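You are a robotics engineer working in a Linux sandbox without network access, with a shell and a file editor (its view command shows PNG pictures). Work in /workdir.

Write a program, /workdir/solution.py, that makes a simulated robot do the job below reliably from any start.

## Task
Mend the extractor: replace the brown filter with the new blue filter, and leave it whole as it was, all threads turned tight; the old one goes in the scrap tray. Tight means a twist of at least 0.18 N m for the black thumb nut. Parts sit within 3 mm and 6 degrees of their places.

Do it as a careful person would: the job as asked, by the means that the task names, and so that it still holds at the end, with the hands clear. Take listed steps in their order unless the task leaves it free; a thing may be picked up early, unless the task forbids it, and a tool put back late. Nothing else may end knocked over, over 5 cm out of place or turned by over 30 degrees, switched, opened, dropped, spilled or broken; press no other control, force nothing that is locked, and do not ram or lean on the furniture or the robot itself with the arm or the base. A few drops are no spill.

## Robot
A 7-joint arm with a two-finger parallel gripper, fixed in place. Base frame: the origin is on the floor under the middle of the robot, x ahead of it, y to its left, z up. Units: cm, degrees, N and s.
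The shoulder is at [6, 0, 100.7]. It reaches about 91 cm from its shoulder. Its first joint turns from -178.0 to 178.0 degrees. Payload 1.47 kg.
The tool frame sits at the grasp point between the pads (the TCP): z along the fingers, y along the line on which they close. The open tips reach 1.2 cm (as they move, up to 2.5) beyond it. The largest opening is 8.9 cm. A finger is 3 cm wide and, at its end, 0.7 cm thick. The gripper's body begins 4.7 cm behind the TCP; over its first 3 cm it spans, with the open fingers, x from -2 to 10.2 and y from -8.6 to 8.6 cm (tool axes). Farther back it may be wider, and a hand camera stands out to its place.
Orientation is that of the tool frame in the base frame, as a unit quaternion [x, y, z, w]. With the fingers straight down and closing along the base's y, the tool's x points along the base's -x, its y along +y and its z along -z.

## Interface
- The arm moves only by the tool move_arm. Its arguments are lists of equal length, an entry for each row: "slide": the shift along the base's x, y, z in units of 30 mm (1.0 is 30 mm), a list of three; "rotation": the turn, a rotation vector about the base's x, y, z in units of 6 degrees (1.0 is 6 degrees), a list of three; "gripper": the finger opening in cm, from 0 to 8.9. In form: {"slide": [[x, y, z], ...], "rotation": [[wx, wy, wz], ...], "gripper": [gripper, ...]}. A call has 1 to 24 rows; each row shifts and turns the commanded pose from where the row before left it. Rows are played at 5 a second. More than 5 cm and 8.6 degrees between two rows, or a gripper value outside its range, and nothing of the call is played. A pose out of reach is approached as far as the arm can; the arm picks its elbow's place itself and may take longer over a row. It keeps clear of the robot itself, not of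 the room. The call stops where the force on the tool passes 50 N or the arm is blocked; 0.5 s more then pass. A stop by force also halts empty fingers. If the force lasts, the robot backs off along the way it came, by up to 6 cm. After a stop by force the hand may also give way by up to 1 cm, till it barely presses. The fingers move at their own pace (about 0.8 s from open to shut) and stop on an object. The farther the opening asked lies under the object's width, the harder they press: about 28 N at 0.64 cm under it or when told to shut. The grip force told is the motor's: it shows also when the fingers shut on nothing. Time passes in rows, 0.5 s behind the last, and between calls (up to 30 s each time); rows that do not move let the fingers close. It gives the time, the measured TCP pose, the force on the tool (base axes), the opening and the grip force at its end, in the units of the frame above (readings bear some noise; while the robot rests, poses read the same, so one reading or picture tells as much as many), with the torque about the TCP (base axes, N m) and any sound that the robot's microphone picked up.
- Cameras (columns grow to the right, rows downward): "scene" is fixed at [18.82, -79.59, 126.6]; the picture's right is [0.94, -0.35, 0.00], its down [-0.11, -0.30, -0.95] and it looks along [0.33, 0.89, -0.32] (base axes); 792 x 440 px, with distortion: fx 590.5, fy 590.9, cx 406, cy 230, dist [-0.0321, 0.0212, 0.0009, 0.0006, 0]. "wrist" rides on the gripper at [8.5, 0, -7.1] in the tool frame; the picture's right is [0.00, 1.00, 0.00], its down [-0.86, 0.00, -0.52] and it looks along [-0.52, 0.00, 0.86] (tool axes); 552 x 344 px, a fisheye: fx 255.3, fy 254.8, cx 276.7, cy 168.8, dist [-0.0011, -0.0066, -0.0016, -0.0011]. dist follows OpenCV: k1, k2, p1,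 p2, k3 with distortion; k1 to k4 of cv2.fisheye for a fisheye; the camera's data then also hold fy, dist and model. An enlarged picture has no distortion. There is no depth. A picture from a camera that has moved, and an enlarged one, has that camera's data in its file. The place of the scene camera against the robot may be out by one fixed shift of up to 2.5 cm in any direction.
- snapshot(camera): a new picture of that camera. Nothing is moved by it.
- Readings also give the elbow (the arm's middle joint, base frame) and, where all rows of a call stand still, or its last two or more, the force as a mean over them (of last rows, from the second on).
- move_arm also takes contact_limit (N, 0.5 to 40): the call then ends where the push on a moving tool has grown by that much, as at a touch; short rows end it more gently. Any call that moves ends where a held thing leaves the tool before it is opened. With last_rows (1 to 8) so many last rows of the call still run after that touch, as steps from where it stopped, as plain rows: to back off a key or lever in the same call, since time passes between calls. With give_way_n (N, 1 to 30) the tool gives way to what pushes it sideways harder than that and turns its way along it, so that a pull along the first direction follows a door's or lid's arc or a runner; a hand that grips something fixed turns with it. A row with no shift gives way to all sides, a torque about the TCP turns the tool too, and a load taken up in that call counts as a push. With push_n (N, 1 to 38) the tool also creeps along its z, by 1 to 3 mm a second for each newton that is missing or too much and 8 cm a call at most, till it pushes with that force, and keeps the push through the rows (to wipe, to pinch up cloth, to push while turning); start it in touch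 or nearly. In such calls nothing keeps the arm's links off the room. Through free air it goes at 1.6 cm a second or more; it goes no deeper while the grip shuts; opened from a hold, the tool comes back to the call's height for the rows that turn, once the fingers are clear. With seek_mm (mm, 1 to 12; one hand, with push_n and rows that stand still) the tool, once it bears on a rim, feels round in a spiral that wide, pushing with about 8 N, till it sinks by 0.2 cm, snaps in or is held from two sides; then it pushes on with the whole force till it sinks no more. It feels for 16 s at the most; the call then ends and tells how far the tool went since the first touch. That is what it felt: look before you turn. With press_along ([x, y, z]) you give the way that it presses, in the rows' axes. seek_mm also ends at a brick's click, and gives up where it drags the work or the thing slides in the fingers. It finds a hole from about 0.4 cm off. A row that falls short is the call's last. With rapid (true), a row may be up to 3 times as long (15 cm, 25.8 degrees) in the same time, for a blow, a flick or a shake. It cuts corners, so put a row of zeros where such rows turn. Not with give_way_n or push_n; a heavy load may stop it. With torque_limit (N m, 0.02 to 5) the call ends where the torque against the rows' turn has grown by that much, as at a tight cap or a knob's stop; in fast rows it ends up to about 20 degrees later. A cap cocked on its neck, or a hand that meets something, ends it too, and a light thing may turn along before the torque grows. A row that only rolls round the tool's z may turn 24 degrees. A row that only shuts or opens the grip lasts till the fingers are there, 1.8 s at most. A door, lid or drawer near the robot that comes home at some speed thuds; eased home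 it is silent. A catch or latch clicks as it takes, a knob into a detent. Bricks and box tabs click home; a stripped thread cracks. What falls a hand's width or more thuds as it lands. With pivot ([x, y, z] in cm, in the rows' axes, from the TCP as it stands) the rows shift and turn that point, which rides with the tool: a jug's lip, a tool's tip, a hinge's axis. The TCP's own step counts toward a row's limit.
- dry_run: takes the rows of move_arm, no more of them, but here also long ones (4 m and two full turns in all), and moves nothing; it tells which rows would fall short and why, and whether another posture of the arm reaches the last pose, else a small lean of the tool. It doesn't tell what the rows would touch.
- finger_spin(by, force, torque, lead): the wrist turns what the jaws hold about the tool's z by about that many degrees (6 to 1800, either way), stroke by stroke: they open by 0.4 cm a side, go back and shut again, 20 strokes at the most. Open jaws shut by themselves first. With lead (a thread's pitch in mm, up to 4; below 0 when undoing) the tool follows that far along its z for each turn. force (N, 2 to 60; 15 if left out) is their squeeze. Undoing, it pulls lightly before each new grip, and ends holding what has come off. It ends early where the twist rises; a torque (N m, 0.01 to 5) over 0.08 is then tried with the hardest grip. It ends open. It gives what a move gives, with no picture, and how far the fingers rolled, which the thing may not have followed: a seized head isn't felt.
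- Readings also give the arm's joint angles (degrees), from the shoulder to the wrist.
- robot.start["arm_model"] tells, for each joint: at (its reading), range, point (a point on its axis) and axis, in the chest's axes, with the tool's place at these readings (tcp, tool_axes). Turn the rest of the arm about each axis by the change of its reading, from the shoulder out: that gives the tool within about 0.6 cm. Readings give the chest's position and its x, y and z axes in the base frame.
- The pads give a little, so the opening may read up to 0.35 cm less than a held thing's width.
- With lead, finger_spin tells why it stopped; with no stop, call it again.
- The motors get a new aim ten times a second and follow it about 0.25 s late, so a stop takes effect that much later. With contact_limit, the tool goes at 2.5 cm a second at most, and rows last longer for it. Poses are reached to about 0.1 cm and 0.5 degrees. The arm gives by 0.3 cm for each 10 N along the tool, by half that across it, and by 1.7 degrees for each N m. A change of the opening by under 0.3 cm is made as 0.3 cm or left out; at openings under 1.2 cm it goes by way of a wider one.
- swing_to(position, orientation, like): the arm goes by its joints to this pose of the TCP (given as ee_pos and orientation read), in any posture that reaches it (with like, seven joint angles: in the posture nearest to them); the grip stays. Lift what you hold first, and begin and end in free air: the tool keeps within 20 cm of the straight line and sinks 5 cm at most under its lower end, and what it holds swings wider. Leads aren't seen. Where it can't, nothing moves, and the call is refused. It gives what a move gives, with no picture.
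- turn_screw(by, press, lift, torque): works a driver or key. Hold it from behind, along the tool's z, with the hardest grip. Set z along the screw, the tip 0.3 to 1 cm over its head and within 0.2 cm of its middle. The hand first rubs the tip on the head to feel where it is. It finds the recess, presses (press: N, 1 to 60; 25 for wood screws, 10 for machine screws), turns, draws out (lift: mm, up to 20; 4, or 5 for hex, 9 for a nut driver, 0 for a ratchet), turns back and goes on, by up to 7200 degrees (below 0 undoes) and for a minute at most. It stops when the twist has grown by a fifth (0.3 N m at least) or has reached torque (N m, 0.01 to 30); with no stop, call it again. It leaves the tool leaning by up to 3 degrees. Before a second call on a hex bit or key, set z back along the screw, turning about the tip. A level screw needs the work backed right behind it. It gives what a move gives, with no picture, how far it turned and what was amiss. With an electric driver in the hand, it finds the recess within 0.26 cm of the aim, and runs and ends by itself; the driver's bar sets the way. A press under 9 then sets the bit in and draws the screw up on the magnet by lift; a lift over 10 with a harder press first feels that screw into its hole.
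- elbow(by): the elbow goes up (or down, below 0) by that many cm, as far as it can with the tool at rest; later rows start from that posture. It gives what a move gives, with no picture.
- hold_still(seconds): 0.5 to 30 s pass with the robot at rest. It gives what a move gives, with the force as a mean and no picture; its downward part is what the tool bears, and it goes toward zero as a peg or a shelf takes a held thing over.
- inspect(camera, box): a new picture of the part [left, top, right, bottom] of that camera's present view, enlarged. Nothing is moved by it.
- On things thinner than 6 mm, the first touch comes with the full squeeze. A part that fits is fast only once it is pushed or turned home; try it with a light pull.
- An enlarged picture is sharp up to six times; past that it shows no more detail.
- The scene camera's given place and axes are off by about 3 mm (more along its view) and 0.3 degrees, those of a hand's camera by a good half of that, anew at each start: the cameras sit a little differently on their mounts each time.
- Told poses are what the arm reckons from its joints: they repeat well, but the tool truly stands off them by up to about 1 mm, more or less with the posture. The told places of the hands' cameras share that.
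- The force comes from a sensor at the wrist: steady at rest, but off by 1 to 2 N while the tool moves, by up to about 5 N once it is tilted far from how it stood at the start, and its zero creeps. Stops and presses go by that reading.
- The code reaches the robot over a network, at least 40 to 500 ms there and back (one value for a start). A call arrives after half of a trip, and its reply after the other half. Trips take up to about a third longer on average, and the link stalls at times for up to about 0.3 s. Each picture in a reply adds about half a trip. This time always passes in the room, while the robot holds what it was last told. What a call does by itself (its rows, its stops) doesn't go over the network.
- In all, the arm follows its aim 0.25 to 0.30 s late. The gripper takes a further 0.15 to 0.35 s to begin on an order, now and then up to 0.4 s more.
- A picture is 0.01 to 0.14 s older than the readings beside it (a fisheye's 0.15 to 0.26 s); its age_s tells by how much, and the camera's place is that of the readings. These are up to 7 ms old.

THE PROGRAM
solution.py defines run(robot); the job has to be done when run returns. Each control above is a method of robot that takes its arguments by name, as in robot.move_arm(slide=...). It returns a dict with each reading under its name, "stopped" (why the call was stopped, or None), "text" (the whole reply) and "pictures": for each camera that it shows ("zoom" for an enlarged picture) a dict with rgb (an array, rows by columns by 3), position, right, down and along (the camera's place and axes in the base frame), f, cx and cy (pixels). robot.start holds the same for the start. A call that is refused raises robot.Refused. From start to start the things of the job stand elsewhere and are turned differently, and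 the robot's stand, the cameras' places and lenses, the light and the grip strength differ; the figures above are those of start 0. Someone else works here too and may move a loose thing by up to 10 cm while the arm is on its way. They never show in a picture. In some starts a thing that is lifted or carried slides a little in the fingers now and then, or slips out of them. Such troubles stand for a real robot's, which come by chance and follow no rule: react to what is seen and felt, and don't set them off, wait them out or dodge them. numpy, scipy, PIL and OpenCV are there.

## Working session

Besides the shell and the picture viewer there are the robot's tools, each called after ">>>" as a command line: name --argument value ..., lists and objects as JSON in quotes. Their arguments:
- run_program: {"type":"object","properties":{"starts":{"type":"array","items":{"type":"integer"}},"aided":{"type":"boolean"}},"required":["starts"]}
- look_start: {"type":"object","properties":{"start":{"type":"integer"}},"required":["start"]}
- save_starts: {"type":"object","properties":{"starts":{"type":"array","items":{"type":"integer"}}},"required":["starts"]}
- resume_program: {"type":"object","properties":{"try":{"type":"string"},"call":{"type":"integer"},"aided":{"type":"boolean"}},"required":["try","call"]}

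Start 0 reads:
time_s: 0.0
ee_pos: [22.49, 39.72, 113.1]
orientation: [-0.001, 1.0, 0.0, 0.0]
contact_force: [0.0, 0.0, 0.0]
wrist_torque: [0.0, 0.0, 0.0]
width: 8.88
finger_force: 0.0
joint angles: [66.5, -8.1, 0.8, 98.8, 0.1, 89.3, -112.7]
elbow: [6.38, 0.98, 130.4]
chest position: [-0.02, -0.0, 100.7]
chest axes: [[1.0, 0.0004, 0.0], [-0.0004, 1.0, 0.0], [0.0, 0.0, 1.0]]
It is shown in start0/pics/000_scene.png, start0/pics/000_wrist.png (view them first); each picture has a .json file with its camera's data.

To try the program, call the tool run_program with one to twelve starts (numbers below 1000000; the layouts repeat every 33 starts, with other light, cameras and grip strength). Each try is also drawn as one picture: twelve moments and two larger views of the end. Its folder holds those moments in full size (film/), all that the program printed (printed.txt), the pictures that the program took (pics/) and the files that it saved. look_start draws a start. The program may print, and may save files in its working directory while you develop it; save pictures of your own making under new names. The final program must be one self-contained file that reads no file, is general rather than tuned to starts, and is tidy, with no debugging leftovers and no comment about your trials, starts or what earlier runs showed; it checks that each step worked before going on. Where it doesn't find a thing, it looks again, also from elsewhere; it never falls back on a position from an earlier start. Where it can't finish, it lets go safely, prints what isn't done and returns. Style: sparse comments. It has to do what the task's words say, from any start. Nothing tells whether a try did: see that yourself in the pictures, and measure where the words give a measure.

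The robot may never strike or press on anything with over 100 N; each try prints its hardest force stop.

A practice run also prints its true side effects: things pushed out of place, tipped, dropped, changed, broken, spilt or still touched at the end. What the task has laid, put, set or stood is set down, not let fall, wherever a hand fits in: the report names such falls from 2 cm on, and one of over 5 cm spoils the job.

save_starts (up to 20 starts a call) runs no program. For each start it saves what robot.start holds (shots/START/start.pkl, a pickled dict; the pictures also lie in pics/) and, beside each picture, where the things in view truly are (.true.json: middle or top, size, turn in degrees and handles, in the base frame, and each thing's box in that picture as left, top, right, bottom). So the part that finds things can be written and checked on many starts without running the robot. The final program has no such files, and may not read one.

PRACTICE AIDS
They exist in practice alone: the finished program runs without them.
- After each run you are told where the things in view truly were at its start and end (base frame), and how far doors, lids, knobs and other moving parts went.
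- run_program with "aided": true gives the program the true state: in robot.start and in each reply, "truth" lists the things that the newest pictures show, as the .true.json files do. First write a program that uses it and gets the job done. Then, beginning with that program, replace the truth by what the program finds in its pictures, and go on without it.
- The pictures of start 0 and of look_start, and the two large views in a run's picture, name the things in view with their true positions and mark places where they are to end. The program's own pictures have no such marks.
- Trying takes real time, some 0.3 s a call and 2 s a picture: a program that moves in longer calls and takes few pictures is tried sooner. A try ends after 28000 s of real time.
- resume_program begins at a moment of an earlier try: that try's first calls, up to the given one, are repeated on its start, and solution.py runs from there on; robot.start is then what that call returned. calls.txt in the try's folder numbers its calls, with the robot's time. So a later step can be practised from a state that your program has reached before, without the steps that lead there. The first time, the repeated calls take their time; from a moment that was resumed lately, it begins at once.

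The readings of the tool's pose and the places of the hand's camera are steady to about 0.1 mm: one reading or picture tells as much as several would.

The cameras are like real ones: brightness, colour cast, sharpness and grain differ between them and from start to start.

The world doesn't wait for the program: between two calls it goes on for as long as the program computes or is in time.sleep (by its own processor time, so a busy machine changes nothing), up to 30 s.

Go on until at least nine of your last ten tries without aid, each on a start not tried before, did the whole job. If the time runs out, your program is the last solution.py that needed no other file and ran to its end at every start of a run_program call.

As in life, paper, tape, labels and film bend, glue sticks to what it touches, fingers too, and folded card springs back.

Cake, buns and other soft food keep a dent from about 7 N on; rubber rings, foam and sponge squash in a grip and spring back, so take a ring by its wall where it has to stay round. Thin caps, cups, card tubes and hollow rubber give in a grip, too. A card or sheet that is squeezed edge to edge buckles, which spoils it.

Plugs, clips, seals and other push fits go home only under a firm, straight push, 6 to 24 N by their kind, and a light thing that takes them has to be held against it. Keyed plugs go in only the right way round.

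```bash
cd /workdir; ls -laR . | head -50; cat start0/pics/*.json; nproc; python3 -c "import cv2, scipy, numpy; print(cv2.__version__, scipy.__version__, numpy.__version__)"
```

```text
.:
total 16
drwxr-xr-x  4 agent agent 4096 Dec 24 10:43 .
drwxr-xr-x 22 root  root  4096 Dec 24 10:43 ..
drwxr-xr-x  2 agent agent 4096 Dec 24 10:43 pics
drwxr-xr-x  3 agent agent 4096 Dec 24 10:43 start0

./pics:
total 8
drwxr-xr-x 2 agent agent 4096 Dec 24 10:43 .
drwxr-xr-x 4 agent agent 4096 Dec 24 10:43 ..

./start0:
total 12
drwxr-xr-x 3 agent agent 4096 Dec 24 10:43 .
drwxr-xr-x 4 agent agent 4096 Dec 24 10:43 ..
drwxr-xr-x 2 agent agent 4096 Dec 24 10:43 pics

./start0/pics:
total 748
drwxr-xr-x 2 agent agent   4096 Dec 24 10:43 .
drwxr-xr-x 3 agent agent   4096 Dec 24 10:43 ..
-rw-r--r-- 1 agent agent    274 Jan  1  1970 000_scene.json
-rw-r--r-- 1 agent agent 460433 Jan  1  1970 000_scene.png
-rw-r--r-- 1 agent agent    270 Jan  1  1970 000_wrist.json
-rw-r--r-- 1 agent agent 284177 Jan  1  1970 000_wrist.png
{"position": [18.82, -79.59, 126.6], "right": [0.9362, -0.3515, 0.0], "down": [-0.1134, -0.3021, -0.9465], "along": [0.3326, 0.8861, -0.3227], "f": 590.5, "cx": 406.0, "cy": 230.0, "fy": 590.9, "dist": [-0.0321, 0.0212, 0.0009, 0.0006, 0], "model": "radial", "age_s": 0.047}{"position": [13.94, 39.8, 120.17], "right": [-0.0018, 1.0, -0.0007], "down": [0.8554, 0.0019, 0.518], "along": [0.518, 0.0002, -0.8554], "f": 255.3, "cx": 276.7, "cy": 168.8, "fy": 254.8, "dist": [-0.0011, -0.0066, -0.0016, -0.0011], "model": "fisheye", "age_s": 0.223}2
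4.12.0 1.16.1 2.3.5
```

View /workdir/start0/pics/000_scene.png

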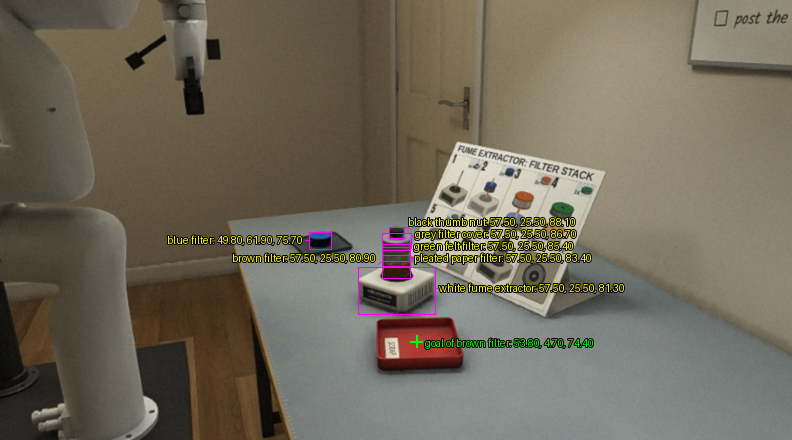

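View /workdir/start0/pics/000_wrist.png

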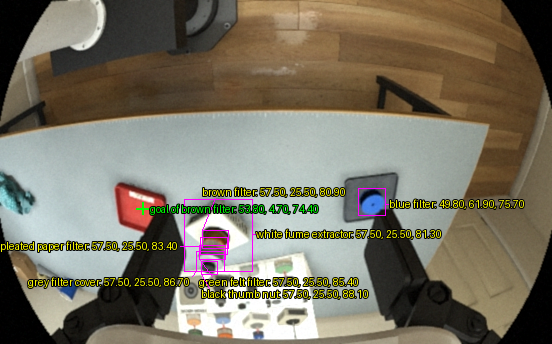

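>>> save_starts --starts '[0,1,2,3,4,5,6,7,8,9,10,11,12,13,14,15,16,17,18,19]'

```text
shots/0: start.pkl, pics/000_scene.true.json, pics/000_wrist.true.json
shots/1: start.pkl, pics/000_scene.true.json, pics/000_wrist.true.json
shots/2: start.pkl, pics/000_scene.true.json, pics/000_wrist.true.json
shots/3: start.pkl, pics/000_scene.true.json, pics/000_wrist.true.json
shots/4: start.pkl, pics/000_scene.true.json, pics/000_wrist.true.json
shots/5: start.pkl, pics/000_scene.true.json, pics/000_wrist.true.json
shots/6: start.pkl, pics/000_scene.true.json, pics/000_wrist.true.json
shots/7: start.pkl, pics/000_scene.true.json, pics/000_wrist.true.json
shots/8: start.pkl, pics/000_scene.true.json, pics/000_wrist.true.json
shots/9: start.pkl, pics/000_scene.true.json, pics/000_wrist.true.json
shots/10: start.pkl, pics/000_scene.true.json, pics/000_wrist.true.json
shots/11: start.pkl, pics/000_scene.true.json, pics/000_wrist.true.json
shots/12: start.pkl, pics/000_scene.true.json, pics/000_wrist.true.json
shots/13: start.pkl, pics/000_scene.true.json, pics/000_wrist.true.json
shots/14: start.pkl, pics/000_scene.true.json, pics/000_wrist.true.json
shots/15: start.pkl, pics/000_scene.true.json, pics/000_wrist.true.json
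shots/16: start.pkl, pics/000_scene.true.json, pics/000_wrist.true.json
shots/17: start.pkl, pics/000_scene.true.json, pics/000_wrist.true.json
shots/18: start.pkl, pics/000_scene.true.json, pics/000_wrist.true.json
shots/19: start.pkl, pics/000_scene.true.json, pics/000_wrist.true.json
```

>>> save_starts --starts '[20,21,22,23,24,25,26,27,28,29,30,31,32]'

```text
shots/20: start.pkl, pics/000_scene.true.json, pics/000_wrist.true.json
shots/21: start.pkl, pics/000_scene.true.json, pics/000_wrist.true.json
shots/22: start.pkl, pics/000_scene.true.json, pics/000_wrist.true.json
shots/23: start.pkl, pics/000_scene.true.json, pics/000_wrist.true.json
shots/24: start.pkl, pics/000_scene.true.json, pics/000_wrist.true.json
shots/25: start.pkl, pics/000_scene.true.json, pics/000_wrist.true.json
shots/26: start.pkl, pics/000_scene.true.json, pics/000_wrist.true.json
shots/27: start.pkl, pics/000_scene.true.json, pics/000_wrist.true.json
shots/28: start.pkl, pics/000_scene.true.json, pics/000_wrist.true.json
shots/29: start.pkl, pics/000_scene.true.json, pics/000_wrist.true.json
shots/30: start.pkl, pics/000_scene.true.json, pics/000_wrist.true.json
shots/31: start.pkl, pics/000_scene.true.json, pics/000_wrist.true.json
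shots/32: start.pkl, pics/000_scene.true.json, pics/000_wrist.true.json
```

```bash
cd /workdir; ls shots/0 shots/0/pics; cat shots/0/pics/000_scene.true.json; echo; cat shots/0/pics/000_wrist.true.json; echo; python3 -c "
import pickle
s=pickle.load(open('shots/0/start.pkl','rb'))
for k,v in s.items():
    if k=='pictures':
        for c,p in v.items(): print(c,{a:(b if a!='rgb' else b.shape) for a,b in p.items()})
    else: print(k,v)
"
```

```text
shots/0:
pics
start.pkl

shots/0/pics:
000_scene.json
000_scene.png
000_scene.true.json
000_wrist.json
000_wrist.png
000_wrist.true.json
{"time_s": 0.0, "things": [{"name": "white fume extractor", "centre": [57.5, 25.5, 81.3], "size": [11.6, 11.6, 14.6], "yaw": -56.0, "tilt": 0, "foot_top_z": [74.0, 88.5], "box": [358, 267, 435, 314]}, {"name": "blue filter", "centre": [49.8, 61.9, 75.7], "size": [5.6, 5.6, 2.6], "yaw": -83.0, "tilt": 0, "foot_top_z": [74.4, 77.0], "box": [309, 232, 331, 249]}, {"name": "pleated paper filter", "centre": [57.5, 25.5, 83.4], "size": [5.6, 5.6, 2.4], "yaw": -56.0, "tilt": 0, "foot_top_z": [82.2, 84.6], "box": [382, 250, 410, 266]}, {"name": "green felt filter", "centre": [57.5, 25.5, 85.4], "size": [5.6, 5.6, 1.6], "yaw": -56.0, "tilt": 0, "foot_top_z": [84.6, 86.2], "box": [382, 244, 410, 255]}, {"name": "grey filter cover", "centre": [57.5, 25.5, 86.7], "size": [5.8, 5.8, 1.1], "yaw": -56.0, "tilt": 0, "foot_top_z": [86.2, 87.3], "box": [382, 233, 411, 247]}, {"name": "black thumb nut", "centre": [57.5, 25.5, 88.1], "size": [3.0, 3.0, 1.6], "yaw": -56.0, "tilt": 0, "foot_top_z": [87.3, 88.9], "box": [389, 227, 404, 238]}, {"name": "brown filter", "centre": [57.5, 25.5, 80.9], "size": [5.6, 5.6, 2.6], "yaw": -56.0, "tilt": 0, "foot_top_z": [79.6, 82.2], "box": [382, 261, 410, 278]}, {"name":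 "scrap tray", "top": [53.8, 4.7, 74.4], "size": [13.4, 13.4], "yaw": -107.0}]}
{"time_s": 0.0, "things": [{"name": "white fume extractor", "centre": [57.5, 25.5, 81.3], "size": [11.6, 11.6, 14.6], "yaw": -56.0, "tilt": 0, "foot_top_z": [74.0, 88.5], "box": [184, 199, 252, 271]}, {"name": "blue filter", "centre": [49.8, 61.9, 75.7], "size": [5.6, 5.6, 2.6], "yaw": -83.0, "tilt": 0, "foot_top_z": [74.4, 77.0], "box": [358, 188, 385, 215]}, {"name": "pleated paper filter", "centre": [57.5, 25.5, 83.4], "size": [5.6, 5.6, 2.4], "yaw": -56.0, "tilt": 0, "foot_top_z": [82.2, 84.6], "box": [200, 237, 227, 254]}, {"name": "green felt filter", "centre": [57.5, 25.5, 85.4], "size": [5.6, 5.6, 1.6], "yaw": -56.0, "tilt": 0, "foot_top_z": [84.6, 86.2], "box": [199, 245, 225, 259]}, {"name": "grey filter cover", "centre": [57.5, 25.5, 86.7], "size": [5.8, 5.8, 1.1], "yaw": -56.0, "tilt": 0, "foot_top_z": [86.2, 87.3], "box": [196, 251, 224, 271]}, {"name": "black thumb nut", "centre": [57.5, 25.5, 88.1], "size": [3.0, 3.0, 1.6], "yaw": -56.0, "tilt": 0, "foot_top_z": [87.3, 88.9], "box": [201, 261, 217, 274]}, {"name": "brown filter", "centre": [57.5, 25.5, 80.9], "size": [5.6, 5.6, 2.6], "yaw": -56.0, "tilt": 0, "foot_top_z": [79.6, 82.2], "box": [202, 230, 228, 248]}, {"name": "scrap tray", "top": [53.8, 4.7, 74.4], "size": [13.4, 13.4], "yaw": -107.0}]}
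stopped None
text time_s: 0.0
ee_pos: [22.49, 39.72, 113.1]
orientation: [-0.001, 1.0, 0.0, 0.0]
contact_force: [0.0, 0.0, 0.0]
wrist_torque: [0.0, 0.0, 0.0]
width: 8.88
finger_force: 0.0
joint angles: [66.5, -8.1, 0.8, 98.8, 0.1, 89.3, -112.7]
elbow: [6.38, 0.98, 130.4]
chest position: [-0.02, -0.0, 100.7]
chest axes: [[1.0, 0.0004, 0.0], [-0.0004, 1.0, 0.0], [0.0, 0.0, 1.0]]
time_s 0.0
ee_pos [22.49, 39.72, 113.1]
orientation [-0.001, 1.0, 0.0, 0.0]
contact_force [0.0, 0.0, 0.0]
wrist_torque [0.0, 0.0, 0.0]
width 8.88
finger_force 0.0
joint angles [66.5, -8.1, 0.8, 98.8, 0.1, 89.3, -112.7]
elbow [6.38, 0.98, 130.4]
chest position [-0.02, -0.0, 100.7]
chest axes [[1.0, 0.0004, 0.0], [-0.0004, 1.0, 0.0], [0.0, 0.0, 1.0]]
scene {'position': array([ 18.82, -79.59, 126.6 ]), 'right': array([ 0.9362, -0.3515,  0.    ]), 'down': array([-0.1134, -0.3021, -0.9465]), 'along': array([ 0.3326,  0.8861, -0.3227]), 'f': 590.5, 'cx': 406.0, 'cy': 230.0, 'fy': 590.9, 'dist': array([-0.0321,  0.0212,  0.0009,  0.0006,  0.    ]), 'model': 'radial', 'age_s': 0.047, 'rgb': (440, 792, 3)}
wrist {'position': array([ 13.94,  39.8 , 120.17]), 'right': array([-1.8e-03,  1.0e+00, -7.0e-04]), 'down': array([0.8554, 0.0019, 0.518 ]), 'along': array([ 5.180e-01,  2.000e-04, -8.554e-01]), 'f': 255.3, 'cx': 276.7, 'cy': 168.8, 'fy': 254.8, 'dist': array([-0.0011, -0.0066, -0.0016, -0.0011]), 'model': 'fisheye', 'age_s': 0.223, 'rgb': (344, 552, 3)}
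arm_model {'at': [66.54, -8.11, 0.82, 98.81, 0.1, 89.28, -112.7], 'range': [[-175.0, 175.0], [-116.0, 118.0], [-175.0, 175.0], [-3.0, 181.0], [-175.0, 175.0], [-95.0, 178.0], [-175.0, 175.0]], 'point': [[6.0, 0.0, 0.0], [6.0, 0.0, 0.0], [4.35, -3.79, 29.01], [6.35, 1.0, 29.75], [19.56, 32.71, 37.08], [19.56, 32.71, 37.08], [22.49, 39.72, 27.38]], 'axis': [[0.0, 0.0, 1.0], [-0.9174, 0.3981, 0.0], [-0.0562, -0.1294, 0.99], [-0.9229, 0.385, -0.002], [0.385, 0.9228, -0.0122], [-0.9229, 0.385, -0.0002], [0.0003, 0.0003, -1.0]], 'slides': [False, False, False, False, False, False, False], 'tcp': [22.5, 39.73, 12.4], 'tool_axes': [[-1.0, -0.001, -0.0003], [-0.001, 1.0, 0.0003], [0.0003, 0.0003, -1.0]]}
```

```bash
cd /workdir; python3 -c "
import json,pickle
for i in range(33):
    s=pickle.load(open(f'shots/{i}/start.pkl','rb'))
    T={}
    for c in ('scene','wrist'):
        for t in json.load(open(f'shots/{i}/pics/000_{c}.true.json'))['things']:
            T.setdefault(t['name'],t)
    print(i,s['ee_pos'],s['orientation'],s['chest position'],s['pictures']['scene']['position'], s['joint angles'])
    for n,t in T.items(): print('    ',n,t.get('centre',t.get('top')),t['size'],t['yaw'],t.get('foot_top_z'))
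" | head -150
```

```text
0 [22.49, 39.72, 113.1] [-0.001, 1.0, 0.0, 0.0] [-0.02, -0.0, 100.7] [ 18.82 -79.59 126.6 ] [66.5, -8.1, 0.8, 98.8, 0.1, 89.3, -112.7]
     white fume extractor [57.5, 25.5, 81.3] [11.6, 11.6, 14.6] -56.0 [74.0, 88.5]
     blue filter [49.8, 61.9, 75.7] [5.6, 5.6, 2.6] -83.0 [74.4, 77.0]
     pleated paper filter [57.5, 25.5, 83.4] [5.6, 5.6, 2.4] -56.0 [82.2, 84.6]
     green felt filter [57.5, 25.5, 85.4] [5.6, 5.6, 1.6] -56.0 [84.6, 86.2]
     grey filter cover [57.5, 25.5, 86.7] [5.8, 5.8, 1.1] -56.0 [86.2, 87.3]
     black thumb nut [57.5, 25.5, 88.1] [3.0, 3.0, 1.6] -56.0 [87.3, 88.9]
     brown filter [57.5, 25.5, 80.9] [5.6, 5.6, 2.6] -56.0 [79.6, 82.2]
     scrap tray [53.8, 4.7, 74.4] [13.4, 13.4] -107.0 None
1 [38.86, 4.79, 109.94] [0.0, 1.0, 0.0, 0.0] [-0.02, 0.0, 100.69] [ 27.39  74.09 150.25] [77.2, -46.2, -42.8, 119.3, -29.6, 97.0, -139.4]
     white fume extractor [57.9, 22.4, 81.3] [11.6, 11.6, 14.6] -89.0 [74.0, 88.5]
     blue filter [49.1, 46.2, 75.7] [5.6, 5.6, 2.6] -106.0 [74.4, 77.0]
     pleated paper filter [57.9, 22.4, 83.4] [5.6, 5.6, 2.4] -89.0 [82.2, 84.6]
     green felt filter [57.9, 22.4, 85.4] [5.6, 5.6, 1.6] -89.0 [84.6, 86.2]
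     grey filter cover [57.9, 22.4, 86.7] [5.8, 5.8, 1.1] -89.0 [86.2, 87.3]
     black thumb nut [57.9, 22.4, 88.1] [3.0, 3.0, 1.6] -89.0 [87.3, 88.9]
     brown filter [57.9, 22.4, 80.9] [5.6, 5.6, 2.6] -89.0 [79.6, 82.2]
     scrap tray [49.8, -2.3, 74.4] [13.4, 13.4] -99.0 None
2 [22.43, 43.92, 111.49] [0.0, 1.0, 0.0, 0.0] [0.0, -0.03, 100.7] [ 23.5  101.61 138.79] [68.4, -1.1, 1.1, 93.8, 0.0, 87.2, -110.5]
     white fume extractor [49.7, 30.2, 81.3] [11.6, 11.6, 14.6] -84.0 [74.0, 88.5]
     blue filter [49.6, 64.5, 75.7] [5.6, 5.6, 2.6] -114.0 [74.4, 77.0]
     pleated paper filter [49.7, 30.2, 83.4] [5.6, 5.6, 2.4] -84.0 [82.2, 84.6]
     green felt filter [49.7, 30.2, 85.4] [5.6, 5.6, 1.6] -84.0 [84.6, 86.2]
     grey filter cover [49.7, 30.2, 86.7] [5.8, 5.8, 1.1] -84.0 [86.2, 87.3]
     black thumb nut [49.7, 30.2, 88.1] [3.0, 3.0, 1.6] -84.0 [87.3, 88.9]
     brown filter [49.7, 30.2, 80.9] [5.6, 5.6, 2.6] -84.0 [79.6, 82.2]
     scrap tray [45.6, 10.7, 74.4] [13.4, 13.4] -74.0 None
3 [18.43, 50.13, 111.23] [-0.001, 1.0, 0.0, 0.0] [-0.01, -0.0, 100.71] [ 21.03 106.9  135.99] [75.5, 8.7, 0.6, 82.5, -0.1, 88.8, -103.9]
     white fume extractor [48.6, 37.7, 81.3] [11.6, 11.6, 14.6] -122.0 [74.0, 88.5]
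     blue filter [49.3, 67.4, 75.7] [5.6, 5.6, 2.6] -94.0 [74.4, 77.0]
     pleated paper filter [48.6, 37.7, 83.4] [5.6, 5.6, 2.4] -122.0 [82.2, 84.6]
     green felt filter [48.6, 37.7, 85.4] [5.6, 5.6, 1.6] -122.0 [84.6, 86.2]
     grey filter cover [48.6, 37.7, 86.7] [5.8, 5.8, 1.1] -122.0 [86.2, 87.3]
     black thumb nut [48.6, 37.7, 88.1] [3.0, 3.0, 1.6] -122.0 [87.3, 88.9]
     brown filter [48.6, 37.7, 80.9] [5.6, 5.6, 2.6] -122.0 [79.6, 82.2]
4 [14.72, 39.68, 108.15] [-0.001, 1.0, 0.0, 0.0] [0.01, -0.0, 100.7] [ 15.82 123.53 170.33] [77.3, -14.0, 0.3, 112.8, 0.1, 81.2, -102.5]
     white fume extractor [48.1, 41.4, 81.3] [11.6, 11.6, 14.6] -146.0 [74.0, 88.5]
     blue filter [52.9, 62.6, 75.7] [5.6, 5.6, 2.6] -81.0 [74.4, 77.0]
     pleated paper filter [48.1, 41.4, 83.4] [5.6, 5.6, 2.4] -146.0 [82.2, 84.6]
     green felt filter [48.1, 41.4, 85.4] [5.6, 5.6, 1.6] -146.0 [84.6, 86.2]
     grey filter cover [48.1, 41.4, 86.7] [5.8, 5.8, 1.1] -146.0 [86.2, 87.3]
     black thumb nut [48.1, 41.4, 88.1] [3.0, 3.0, 1.6] -146.0 [87.3, 88.9]
     brown filter [48.1, 41.4, 80.9] [5.6, 5.6, 2.6] -146.0 [79.6, 82.2]
     scrap tray [55.3, 7.8, 74.4] [13.4, 13.4] -95.0 None
5 [44.19, 18.93, 109.0] [0.0, 1.0, 0.0, 0.001] [0.0, 0.01, 100.71] [-72.73 128.31 138.93] [76.4, -14.6, -43.4, 107.4, -10.1, 83.4, -144.8]
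     white fume extractor [43.4, 28.3, 81.3] [11.6, 11.6, 14.6] -84.0 [74.0, 88.5]
     blue filter [47.2, 60.3, 75.7] [5.6, 5.6, 2.6] -58.0 [74.4, 77.0]
     pleated paper filter [43.4, 28.3, 83.4] [5.6, 5.6, 2.4] -84.0 [82.2, 84.6]
     green felt filter [43.4, 28.3, 85.4] [5.6, 5.6, 1.6] -84.0 [84.6, 86.2]
     grey filter cover [43.4, 28.3, 86.7] [5.8, 5.8, 1.1] -84.0 [86.2, 87.3]
     black thumb nut [43.4, 28.3, 88.1] [3.0, 3.0, 1.6] -84.0 [87.3, 88.9]
     brown filter [43.4, 28.3, 80.9] [5.6, 5.6, 2.6] -84.0 [79.6, 82.2]
     scrap tray [46.1, 5.9, 74.4] [13.4, 13.4] -79.0 None
     extractor leaflet [76.0, 29.4, 87.3] [42.0, 19.3, 26.5] -83.0 [74.0, 100.5]
6 [41.91, 33.09, 103.05] [0.0, 1.0, 0.0, 0.0] [-0.02, 0.0, 100.7] [ 32.59 -39.16 140.68] [40.9, 1.8, 1.8, 104.3, 0.0, 73.9, -137.3]
     white fume extractor [63.3, 22.9, 81.3] [11.6, 11.6, 14.6] -102.0 [74.0, 88.5]
     blue filter [64.4, 56.7, 75.7] [5.6, 5.6, 2.6] -74.0 [74.4, 77.0]
     pleated paper filter [63.3, 22.9, 83.4] [5.6, 5.6, 2.4] -102.0 [82.2, 84.6]
     green felt filter [63.3, 22.9, 85.4] [5.6, 5.6, 1.6] -102.0 [84.6, 86.2]
     grey filter cover [63.3, 22.9, 86.7] [5.8, 5.8, 1.1] -102.0 [86.2, 87.3]
     black thumb nut [63.3, 22.9, 88.1] [3.0, 3.0, 1.6] -102.0 [87.3, 88.9]
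     brown filter [63.3, 22.9, 80.9] [5.6, 5.6, 2.6] -102.0 [79.6, 82.2]
     scrap tray [70.8, -0.5, 74.4] [13.4, 13.4] -74.0 None
     spares tray [64.4, 56.7, 74.6] [13.0, 13.0, 1.2] -74.0 [74.0, 75.2]
7 [33.76, 17.22, 108.6] [0.0, 1.0, 0.0, 0.0] [0.01, -0.01, 100.71] [-16.19  99.58 168.57] [53.6, -30.8, -15.9, 124.6, -8.1, 85.3, -139.5]
     white fume extractor [48.7, 47.5, 81.3] [11.6, 11.6, 14.6] -110.0 [74.0, 88.5]
     blue filter [51.8, 64.7, 75.7] [5.6, 5.6, 2.6] -103.0 [74.4, 77.0]
     pleated paper filter [48.7, 47.5, 83.4] [5.6, 5.6, 2.4] -110.0 [82.2, 84.6]
     green felt filter [48.7, 47.5, 85.4] [5.6, 5.6, 1.6] -110.0 [84.6, 86.2]
     grey filter cover [48.7, 47.5, 86.7] [5.8, 5.8, 1.1] -110.0 [86.2, 87.3]
     black thumb nut [48.7, 47.5, 88.1] [3.0, 3.0, 1.6] -110.0 [87.3, 88.9]
     brown filter [48.7, 47.5, 80.9] [5.6, 5.6, 2.6] -110.0 [79.6, 82.2]
     scrap tray [54.2, 18.9, 74.4] [13.4, 13.4] -103.0 None
8 [18.85, 47.53, 106.54] [0.0, 1.0, 0.0, 0.0] [0.01, -0.0, 100.71] [ 21.99 -46.4  142.58] [74.5, 2.6, 0.4, 97.8, 0.0, 79.6, -105.1]
     white fume extractor [41.4, 24.2, 81.3] [11.6, 11.6, 14.6] -75.0 [74.0, 88.5]
     blue filter [53.9, 46.6, 75.7] [5.6, 5.6, 2.6] -107.0 [74.4, 77.0]
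     pleated paper filter [41.4, 24.2, 83.4] [5.6, 5.6, 2.4] -75.0 [82.2, 84.6]
     green felt filter [41.4, 24.2, 85.4] [5.6, 5.6, 1.6] -75.0 [84.6, 86.2]
     grey filter cover [41.4, 24.2, 86.7] [5.8, 5.8, 1.1] -75.0 [86.2, 87.3]
     black thumb nut [41.4, 24.2, 88.1] [3.0, 3.0, 1.6] -75.0 [87.3, 88.9]
     brown filter [41.4, 24.2, 80.9] [5.6, 5.6, 2.6] -75.0 [79.6, 82.2]
     scrap tray [50.2, -4.8, 74.4] [13.4, 13.4] -64.0 None
9 [42.74, 2.4, 109.72] [0.0, 1.0, 0.0, 0.0] [0.01, -0.01, 100.71] [-16.17 101.77 165.51] [79.7, -43.0, -50.0, 114.3, -31.6, 95.6, -144.9]
     white fume extractor [42.9, 29.7, 81.3] [11.6, 11.6, 14.6] -121.0 [74.0, 88.5]
     blue filter [53.4, 55.8, 75.7] [5.6, 5.6, 2.6] -111.0 [74.4, 77.0]
     pleated paper filter [42.9, 29.7, 83.4] [5.6, 5.6, 2.4] -121.0 [82.2, 84.6]
     green felt filter [42.9, 29.7, 85.4] [5.6, 5.6, 1.6] -121.0 [84.6, 86.2]
     grey filter cover [42.9, 29.7, 86.7] [5.8, 5.8, 1.1] -121.0 [86.2, 87.3]
     black thumb nut [42.9, 29.7, 88.1] [3.0, 3.0, 1.6] -121.0 [87.3, 88.9]
     brown filter [42.9, 29.7, 80.9] [5.6, 5.6, 2.6] -121.0 [79.6, 82.2]
     scrap tray [50.2, 0.9, 74.4] [13.4, 13.4] -61.0 None
10 [34.95, 40.38, 110.35] [0.0, 1.0, 0.001, 0.0] [0.01, 0.02, 100.71] [ 36.13  98.62 136.27] [53.9, 4.2, 0.5, 89.6, 0.0, 86.1, -125.6]
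     white fume extractor [50.5, 26.3, 81.3] [11.6, 11.6, 14.6] -32.0 [74.0, 88.5]
     blue filter [49.5, 55.9, 75.7] [5.6, 5.6, 2.6] -118.0 [74.4, 77.0]
     pleated paper filter [50.5, 26.3, 83.4] [5.6, 5.6, 2.4] -32.0 [82.2, 84.6]
     green felt filter [50.5, 26.3, 85.4] [5.6, 5.6, 1.6] -32.0 [84.6, 86.2]
     grey filter cover [50.5, 26.3, 86.7] [5.8, 5.8, 1.1] -32.0 [86.2, 87.3]
     black thumb nut [50.5, 26.3, 88.1] [3.0, 3.0, 1.6] -32.0 [87.3, 88.9]
     brown filter [50.5, 26.3, 80.9] [5.6, 5.6, 2.6] -32.0 [79.6, 82.2]
     scrap tray [54.0, 7.5, 74.4] [13.4, 13.4] -79.0 None
     spares tray [49.5, 55.9, 74.6] [13.0, 13.0, 1.2] -118.0 [74.0, 75.2]
11 [37.84, -10.69, 112.23] [0.0, 1.0, 0.0, 0.0] [-0.01, 0.0, 100.69] [ 35.4  -46.02 140.96] [-93.1, -47.0, 43.8, 114.1, 31.1, 101.7, 127.1]
     white fume extractor [66.1, 30.8, 81.3] [11.6, 11.6, 14.6] -131.0 [74.0, 88.5]
     blue filter [62.3, 56.3, 75.7] [5.6, 5.6, 2.6] -87.0 [74.4, 77.0]
     pleated paper filter [66.1, 30.8, 83.4] [5.6, 5.6, 2.4] -131.0 [82.2, 84.6]
     green felt filter [66.1, 30.8, 85.4] [5.6, 5.6, 1.6] -131.0 [84.6, 86.2]
     grey filter cover [66.1, 30.8, 86.7] [5.8, 5.8, 1.1] -131.0 [86.2, 87.3]
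     black thumb nut [66.1, 30.8, 88.1] [3.0, 3.0, 1.6] -131.0 [87.3, 88.9]
     brown filter [66.1, 30.8, 80.9] [5.6, 5.6, 2.6] -131.0 [79.6, 82.2]
     scrap tray [64.1, 7.2, 74.4] [13.4, 13.4] -98.0 None
12 [20.9, 31.76, 108.15] [-0.001, 1.0, 0.0, 0.0] [-0.0, 0.0, 100.7] [-28.41  86.69 159.43] [62.2, -24.7, 2.0, 122.0, 0.9, 82.7, -116.1]
     white fume extractor [53.3, 19.3, 81.3] [11.6, 11.6, 14.6] -84.0 [74.0, 88.5]
     blue filter [49.5, 45.5, 75.7] [5.6, 5.6, 2.6] -60.0 [74.4, 77.0]
     pleated paper filter [53.3, 19.3, 83.4] [5.6, 5.6, 2.4] -84.0 [82.2, 84.6]
     green felt filter [53.3, 19.3, 85.4] [5.6, 5.6, 1.6] -84.0 [84.6, 86.2]
     grey filter cover [53.3, 19.3, 86.7] [5.8, 5.8, 1.1] -84.0 [86.2, 87.3]
     black thumb nut [53.3, 19.3, 88.1] [3.0, 3.0, 1.6] -84.0 [87.3, 88.9]
     brown filter [53.3, 19.3, 80.9] [5.6, 5.6, 2.6] -84.0 [79.6, 82.2]
     scrap tray [49.5, 2.5, 74.4] [13.4, 13.4] -104.0 None
13 [44.31, -13.32, 103.4] [-0.001, 1.0, 0.001, 0.001] [-0.01, 0.01, 100.7] [-17.36 126.14 195.92] [-44.6, -15.5, 22.5, 120.6, 6.2, 73.8, 155.3]
     white fume extractor [49.3, 25.4, 81.3] [11.6, 11.6, 14.6] -72.0 [74.0, 88.5]
     blue filter [53.3, 57.5, 75.7] [5.6, 5.6, 2.6] -79.0 [74.4, 77.0]
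     pleated paper filter [49.3, 25.4, 83.4] [5.6, 5.6, 2.4] -72.0 [82.2, 84.6]
     green felt filter [49.3, 25.4, 85.4] [5.6, 5.6, 1.6] -72.0 [84.6, 86.2]
     grey filter cover [49.3, 25.4, 86.7] [5.8, 5.8, 1.1] -72.0 [86.2, 87.3]
     black thumb nut [49.3, 25.4, 88.1] [3.0, 3.0, 1.6] -72.0 [87.3, 88.9]
     brown filter [49.3, 25.4, 80.9] [5.6, 5.6, 2.6] -72.0 [79.6, 82.2]
     scrap tray [52.0, 1.3, 74.4] [13.4, 13.4] -116.0 None
14 [22.82, 35.61, 111.11] [-0.001, 1.0, 0.0, 0.0] [-0.01, 0.0, 100.72] [ 39.48 107.23 146.01] [64.8, -15.8, -0.1, 109.6, 0.0, 86.2, -115.4]
     white fume extractor [61.8, 37.0, 81.3] [11.6, 11.6, 14.6] -84.0 [74.0, 88.5]
     blue filter [52.3, 72.5, 75.7] [5.6, 5.6, 2.6] -61.0 [74.4, 77.0]
     pleated paper filter [61.8, 37.0, 83.4] [5.6, 5.6, 2.4] -84.0 [82.2, 84.6]
     green felt filter [61.8, 37.0, 85.4] [5.6, 5.6, 1.6] -84.0 [84.6, 86.2]
     grey filter cover [61.8, 37.0, 86.7] [5.8, 5.8, 1.1] -84.0 [86.2, 87.3]
     black thumb nut [61.8, 37.0, 88.1] [3.0, 3.0, 1.6] -84.0 [87.3, 88.9]
     brown filter [61.8, 37.0, 80.9] [5.6, 5.6, 2.6] -84.0 [79.6, 82.2]
     scrap tray [51.3, 18.3, 74.4] [13.4, 13.4] -102.0 None
15 [42.33, 28.15, 106.49] [0.0, 1.0, 0.0, 0.0] [0.0, -0.0, 100.7] [ 28.67 -33.55 149.75] [37.3, -3.9, 0.5, 105.3, 0.0, 78.6, -142.3]
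     white fume extractor [51.6, 19.7, 81.3] [11.6, 11.6, 14.6] -68.0 [74.0, 88.5]
     blue filter [51.0, 54.3, 75.7] [5.6, 5.6, 2.6] -115.0 [74.4, 77.0]
     pleated paper filter [51.6, 19.7, 83.4] [5.6, 5.6, 2.4] -68.0 [82.2, 84.6]
     green felt filter [51.6, 19.7, 85.4] [5.6, 5.6, 1.6] -68.0 [84.6, 86.2]
     grey filter cover [51.6, 19.7, 86.7] [5.8, 5.8, 1.1] -68.0 [86.2, 87.3]
     black thumb nut [51.6, 19.7, 88.1] [3.0, 3.0, 1.6] -68.0 [87.3, 88.9]
     brown filter [51.6, 19.7, 80.9] [5.6, 5.6, 2.6] -68.0 [79.6, 82.2]
     scrap tray [53.3, -1.2, 74.4] [13.4, 13.4] -99.0 None
     spares tray [51.0, 54.3, 74.6] [13.0, 13.0, 1.2] -115.0 [74.0, 75.2]
16 [51.85, -4.98, 103.26] [-0.002, 1.0, 0.001, -0.001] [-0.01, -0.0, 100.7] [ -3.82 -30.28 110.5 ] [91.5, -41.3, -74.1, 107.2, -39.4, 87.2, -155.5]
     white fume extractor [54.9, 27.7, 81.3] [11.6, 11.6, 14.6] -148.0 [74.0, 88.5]
     blue filter [53.9, 57.1, 75.7] [5.6, 5.6, 2.6] -70.0 [74.4, 77.0]Traceback (most recent call last):
  File "<string>", line 10, in <module>
    for n,t in T.items(): print('    ',n,t.get('centre',t.get('top')),t['size'],t['yaw'],t.get('foot_top_z'))
                          ~~~~~^^^^^^^^^^^^^^^^^^^^^^^^^^^^^^^^^^^^^^^^^^^^^^^^^^^^^^^^^^^^^^^^^^^^^^^^^^^^^^
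BrokenPipeError: [Errno 32] Broken pipe
```

```bash
cd /workdir; mkdir -p v; python3 -c "
from PIL import Image
for c,(w,h),n in (('scene',(792,440),2),('wrist',(552,344),3)):
  for k in range(0,33,n*3):
    im=Image.new('RGB',(w*n,h*3))
    for j in range(n*3):
        if k+j<33: im.paste(Image.open(f'shots/{k+j}/pics/000_{c}.png'),((j%n)*w,(j//n)*h))
    im.save(f'v/{c}_{k}.png')
"; ls v
```

```text
scene_0.png
scene_12.png
scene_18.png
scene_24.png
scene_30.png
scene_6.png
wrist_0.png
wrist_18.png
wrist_27.png
wrist_9.png
```

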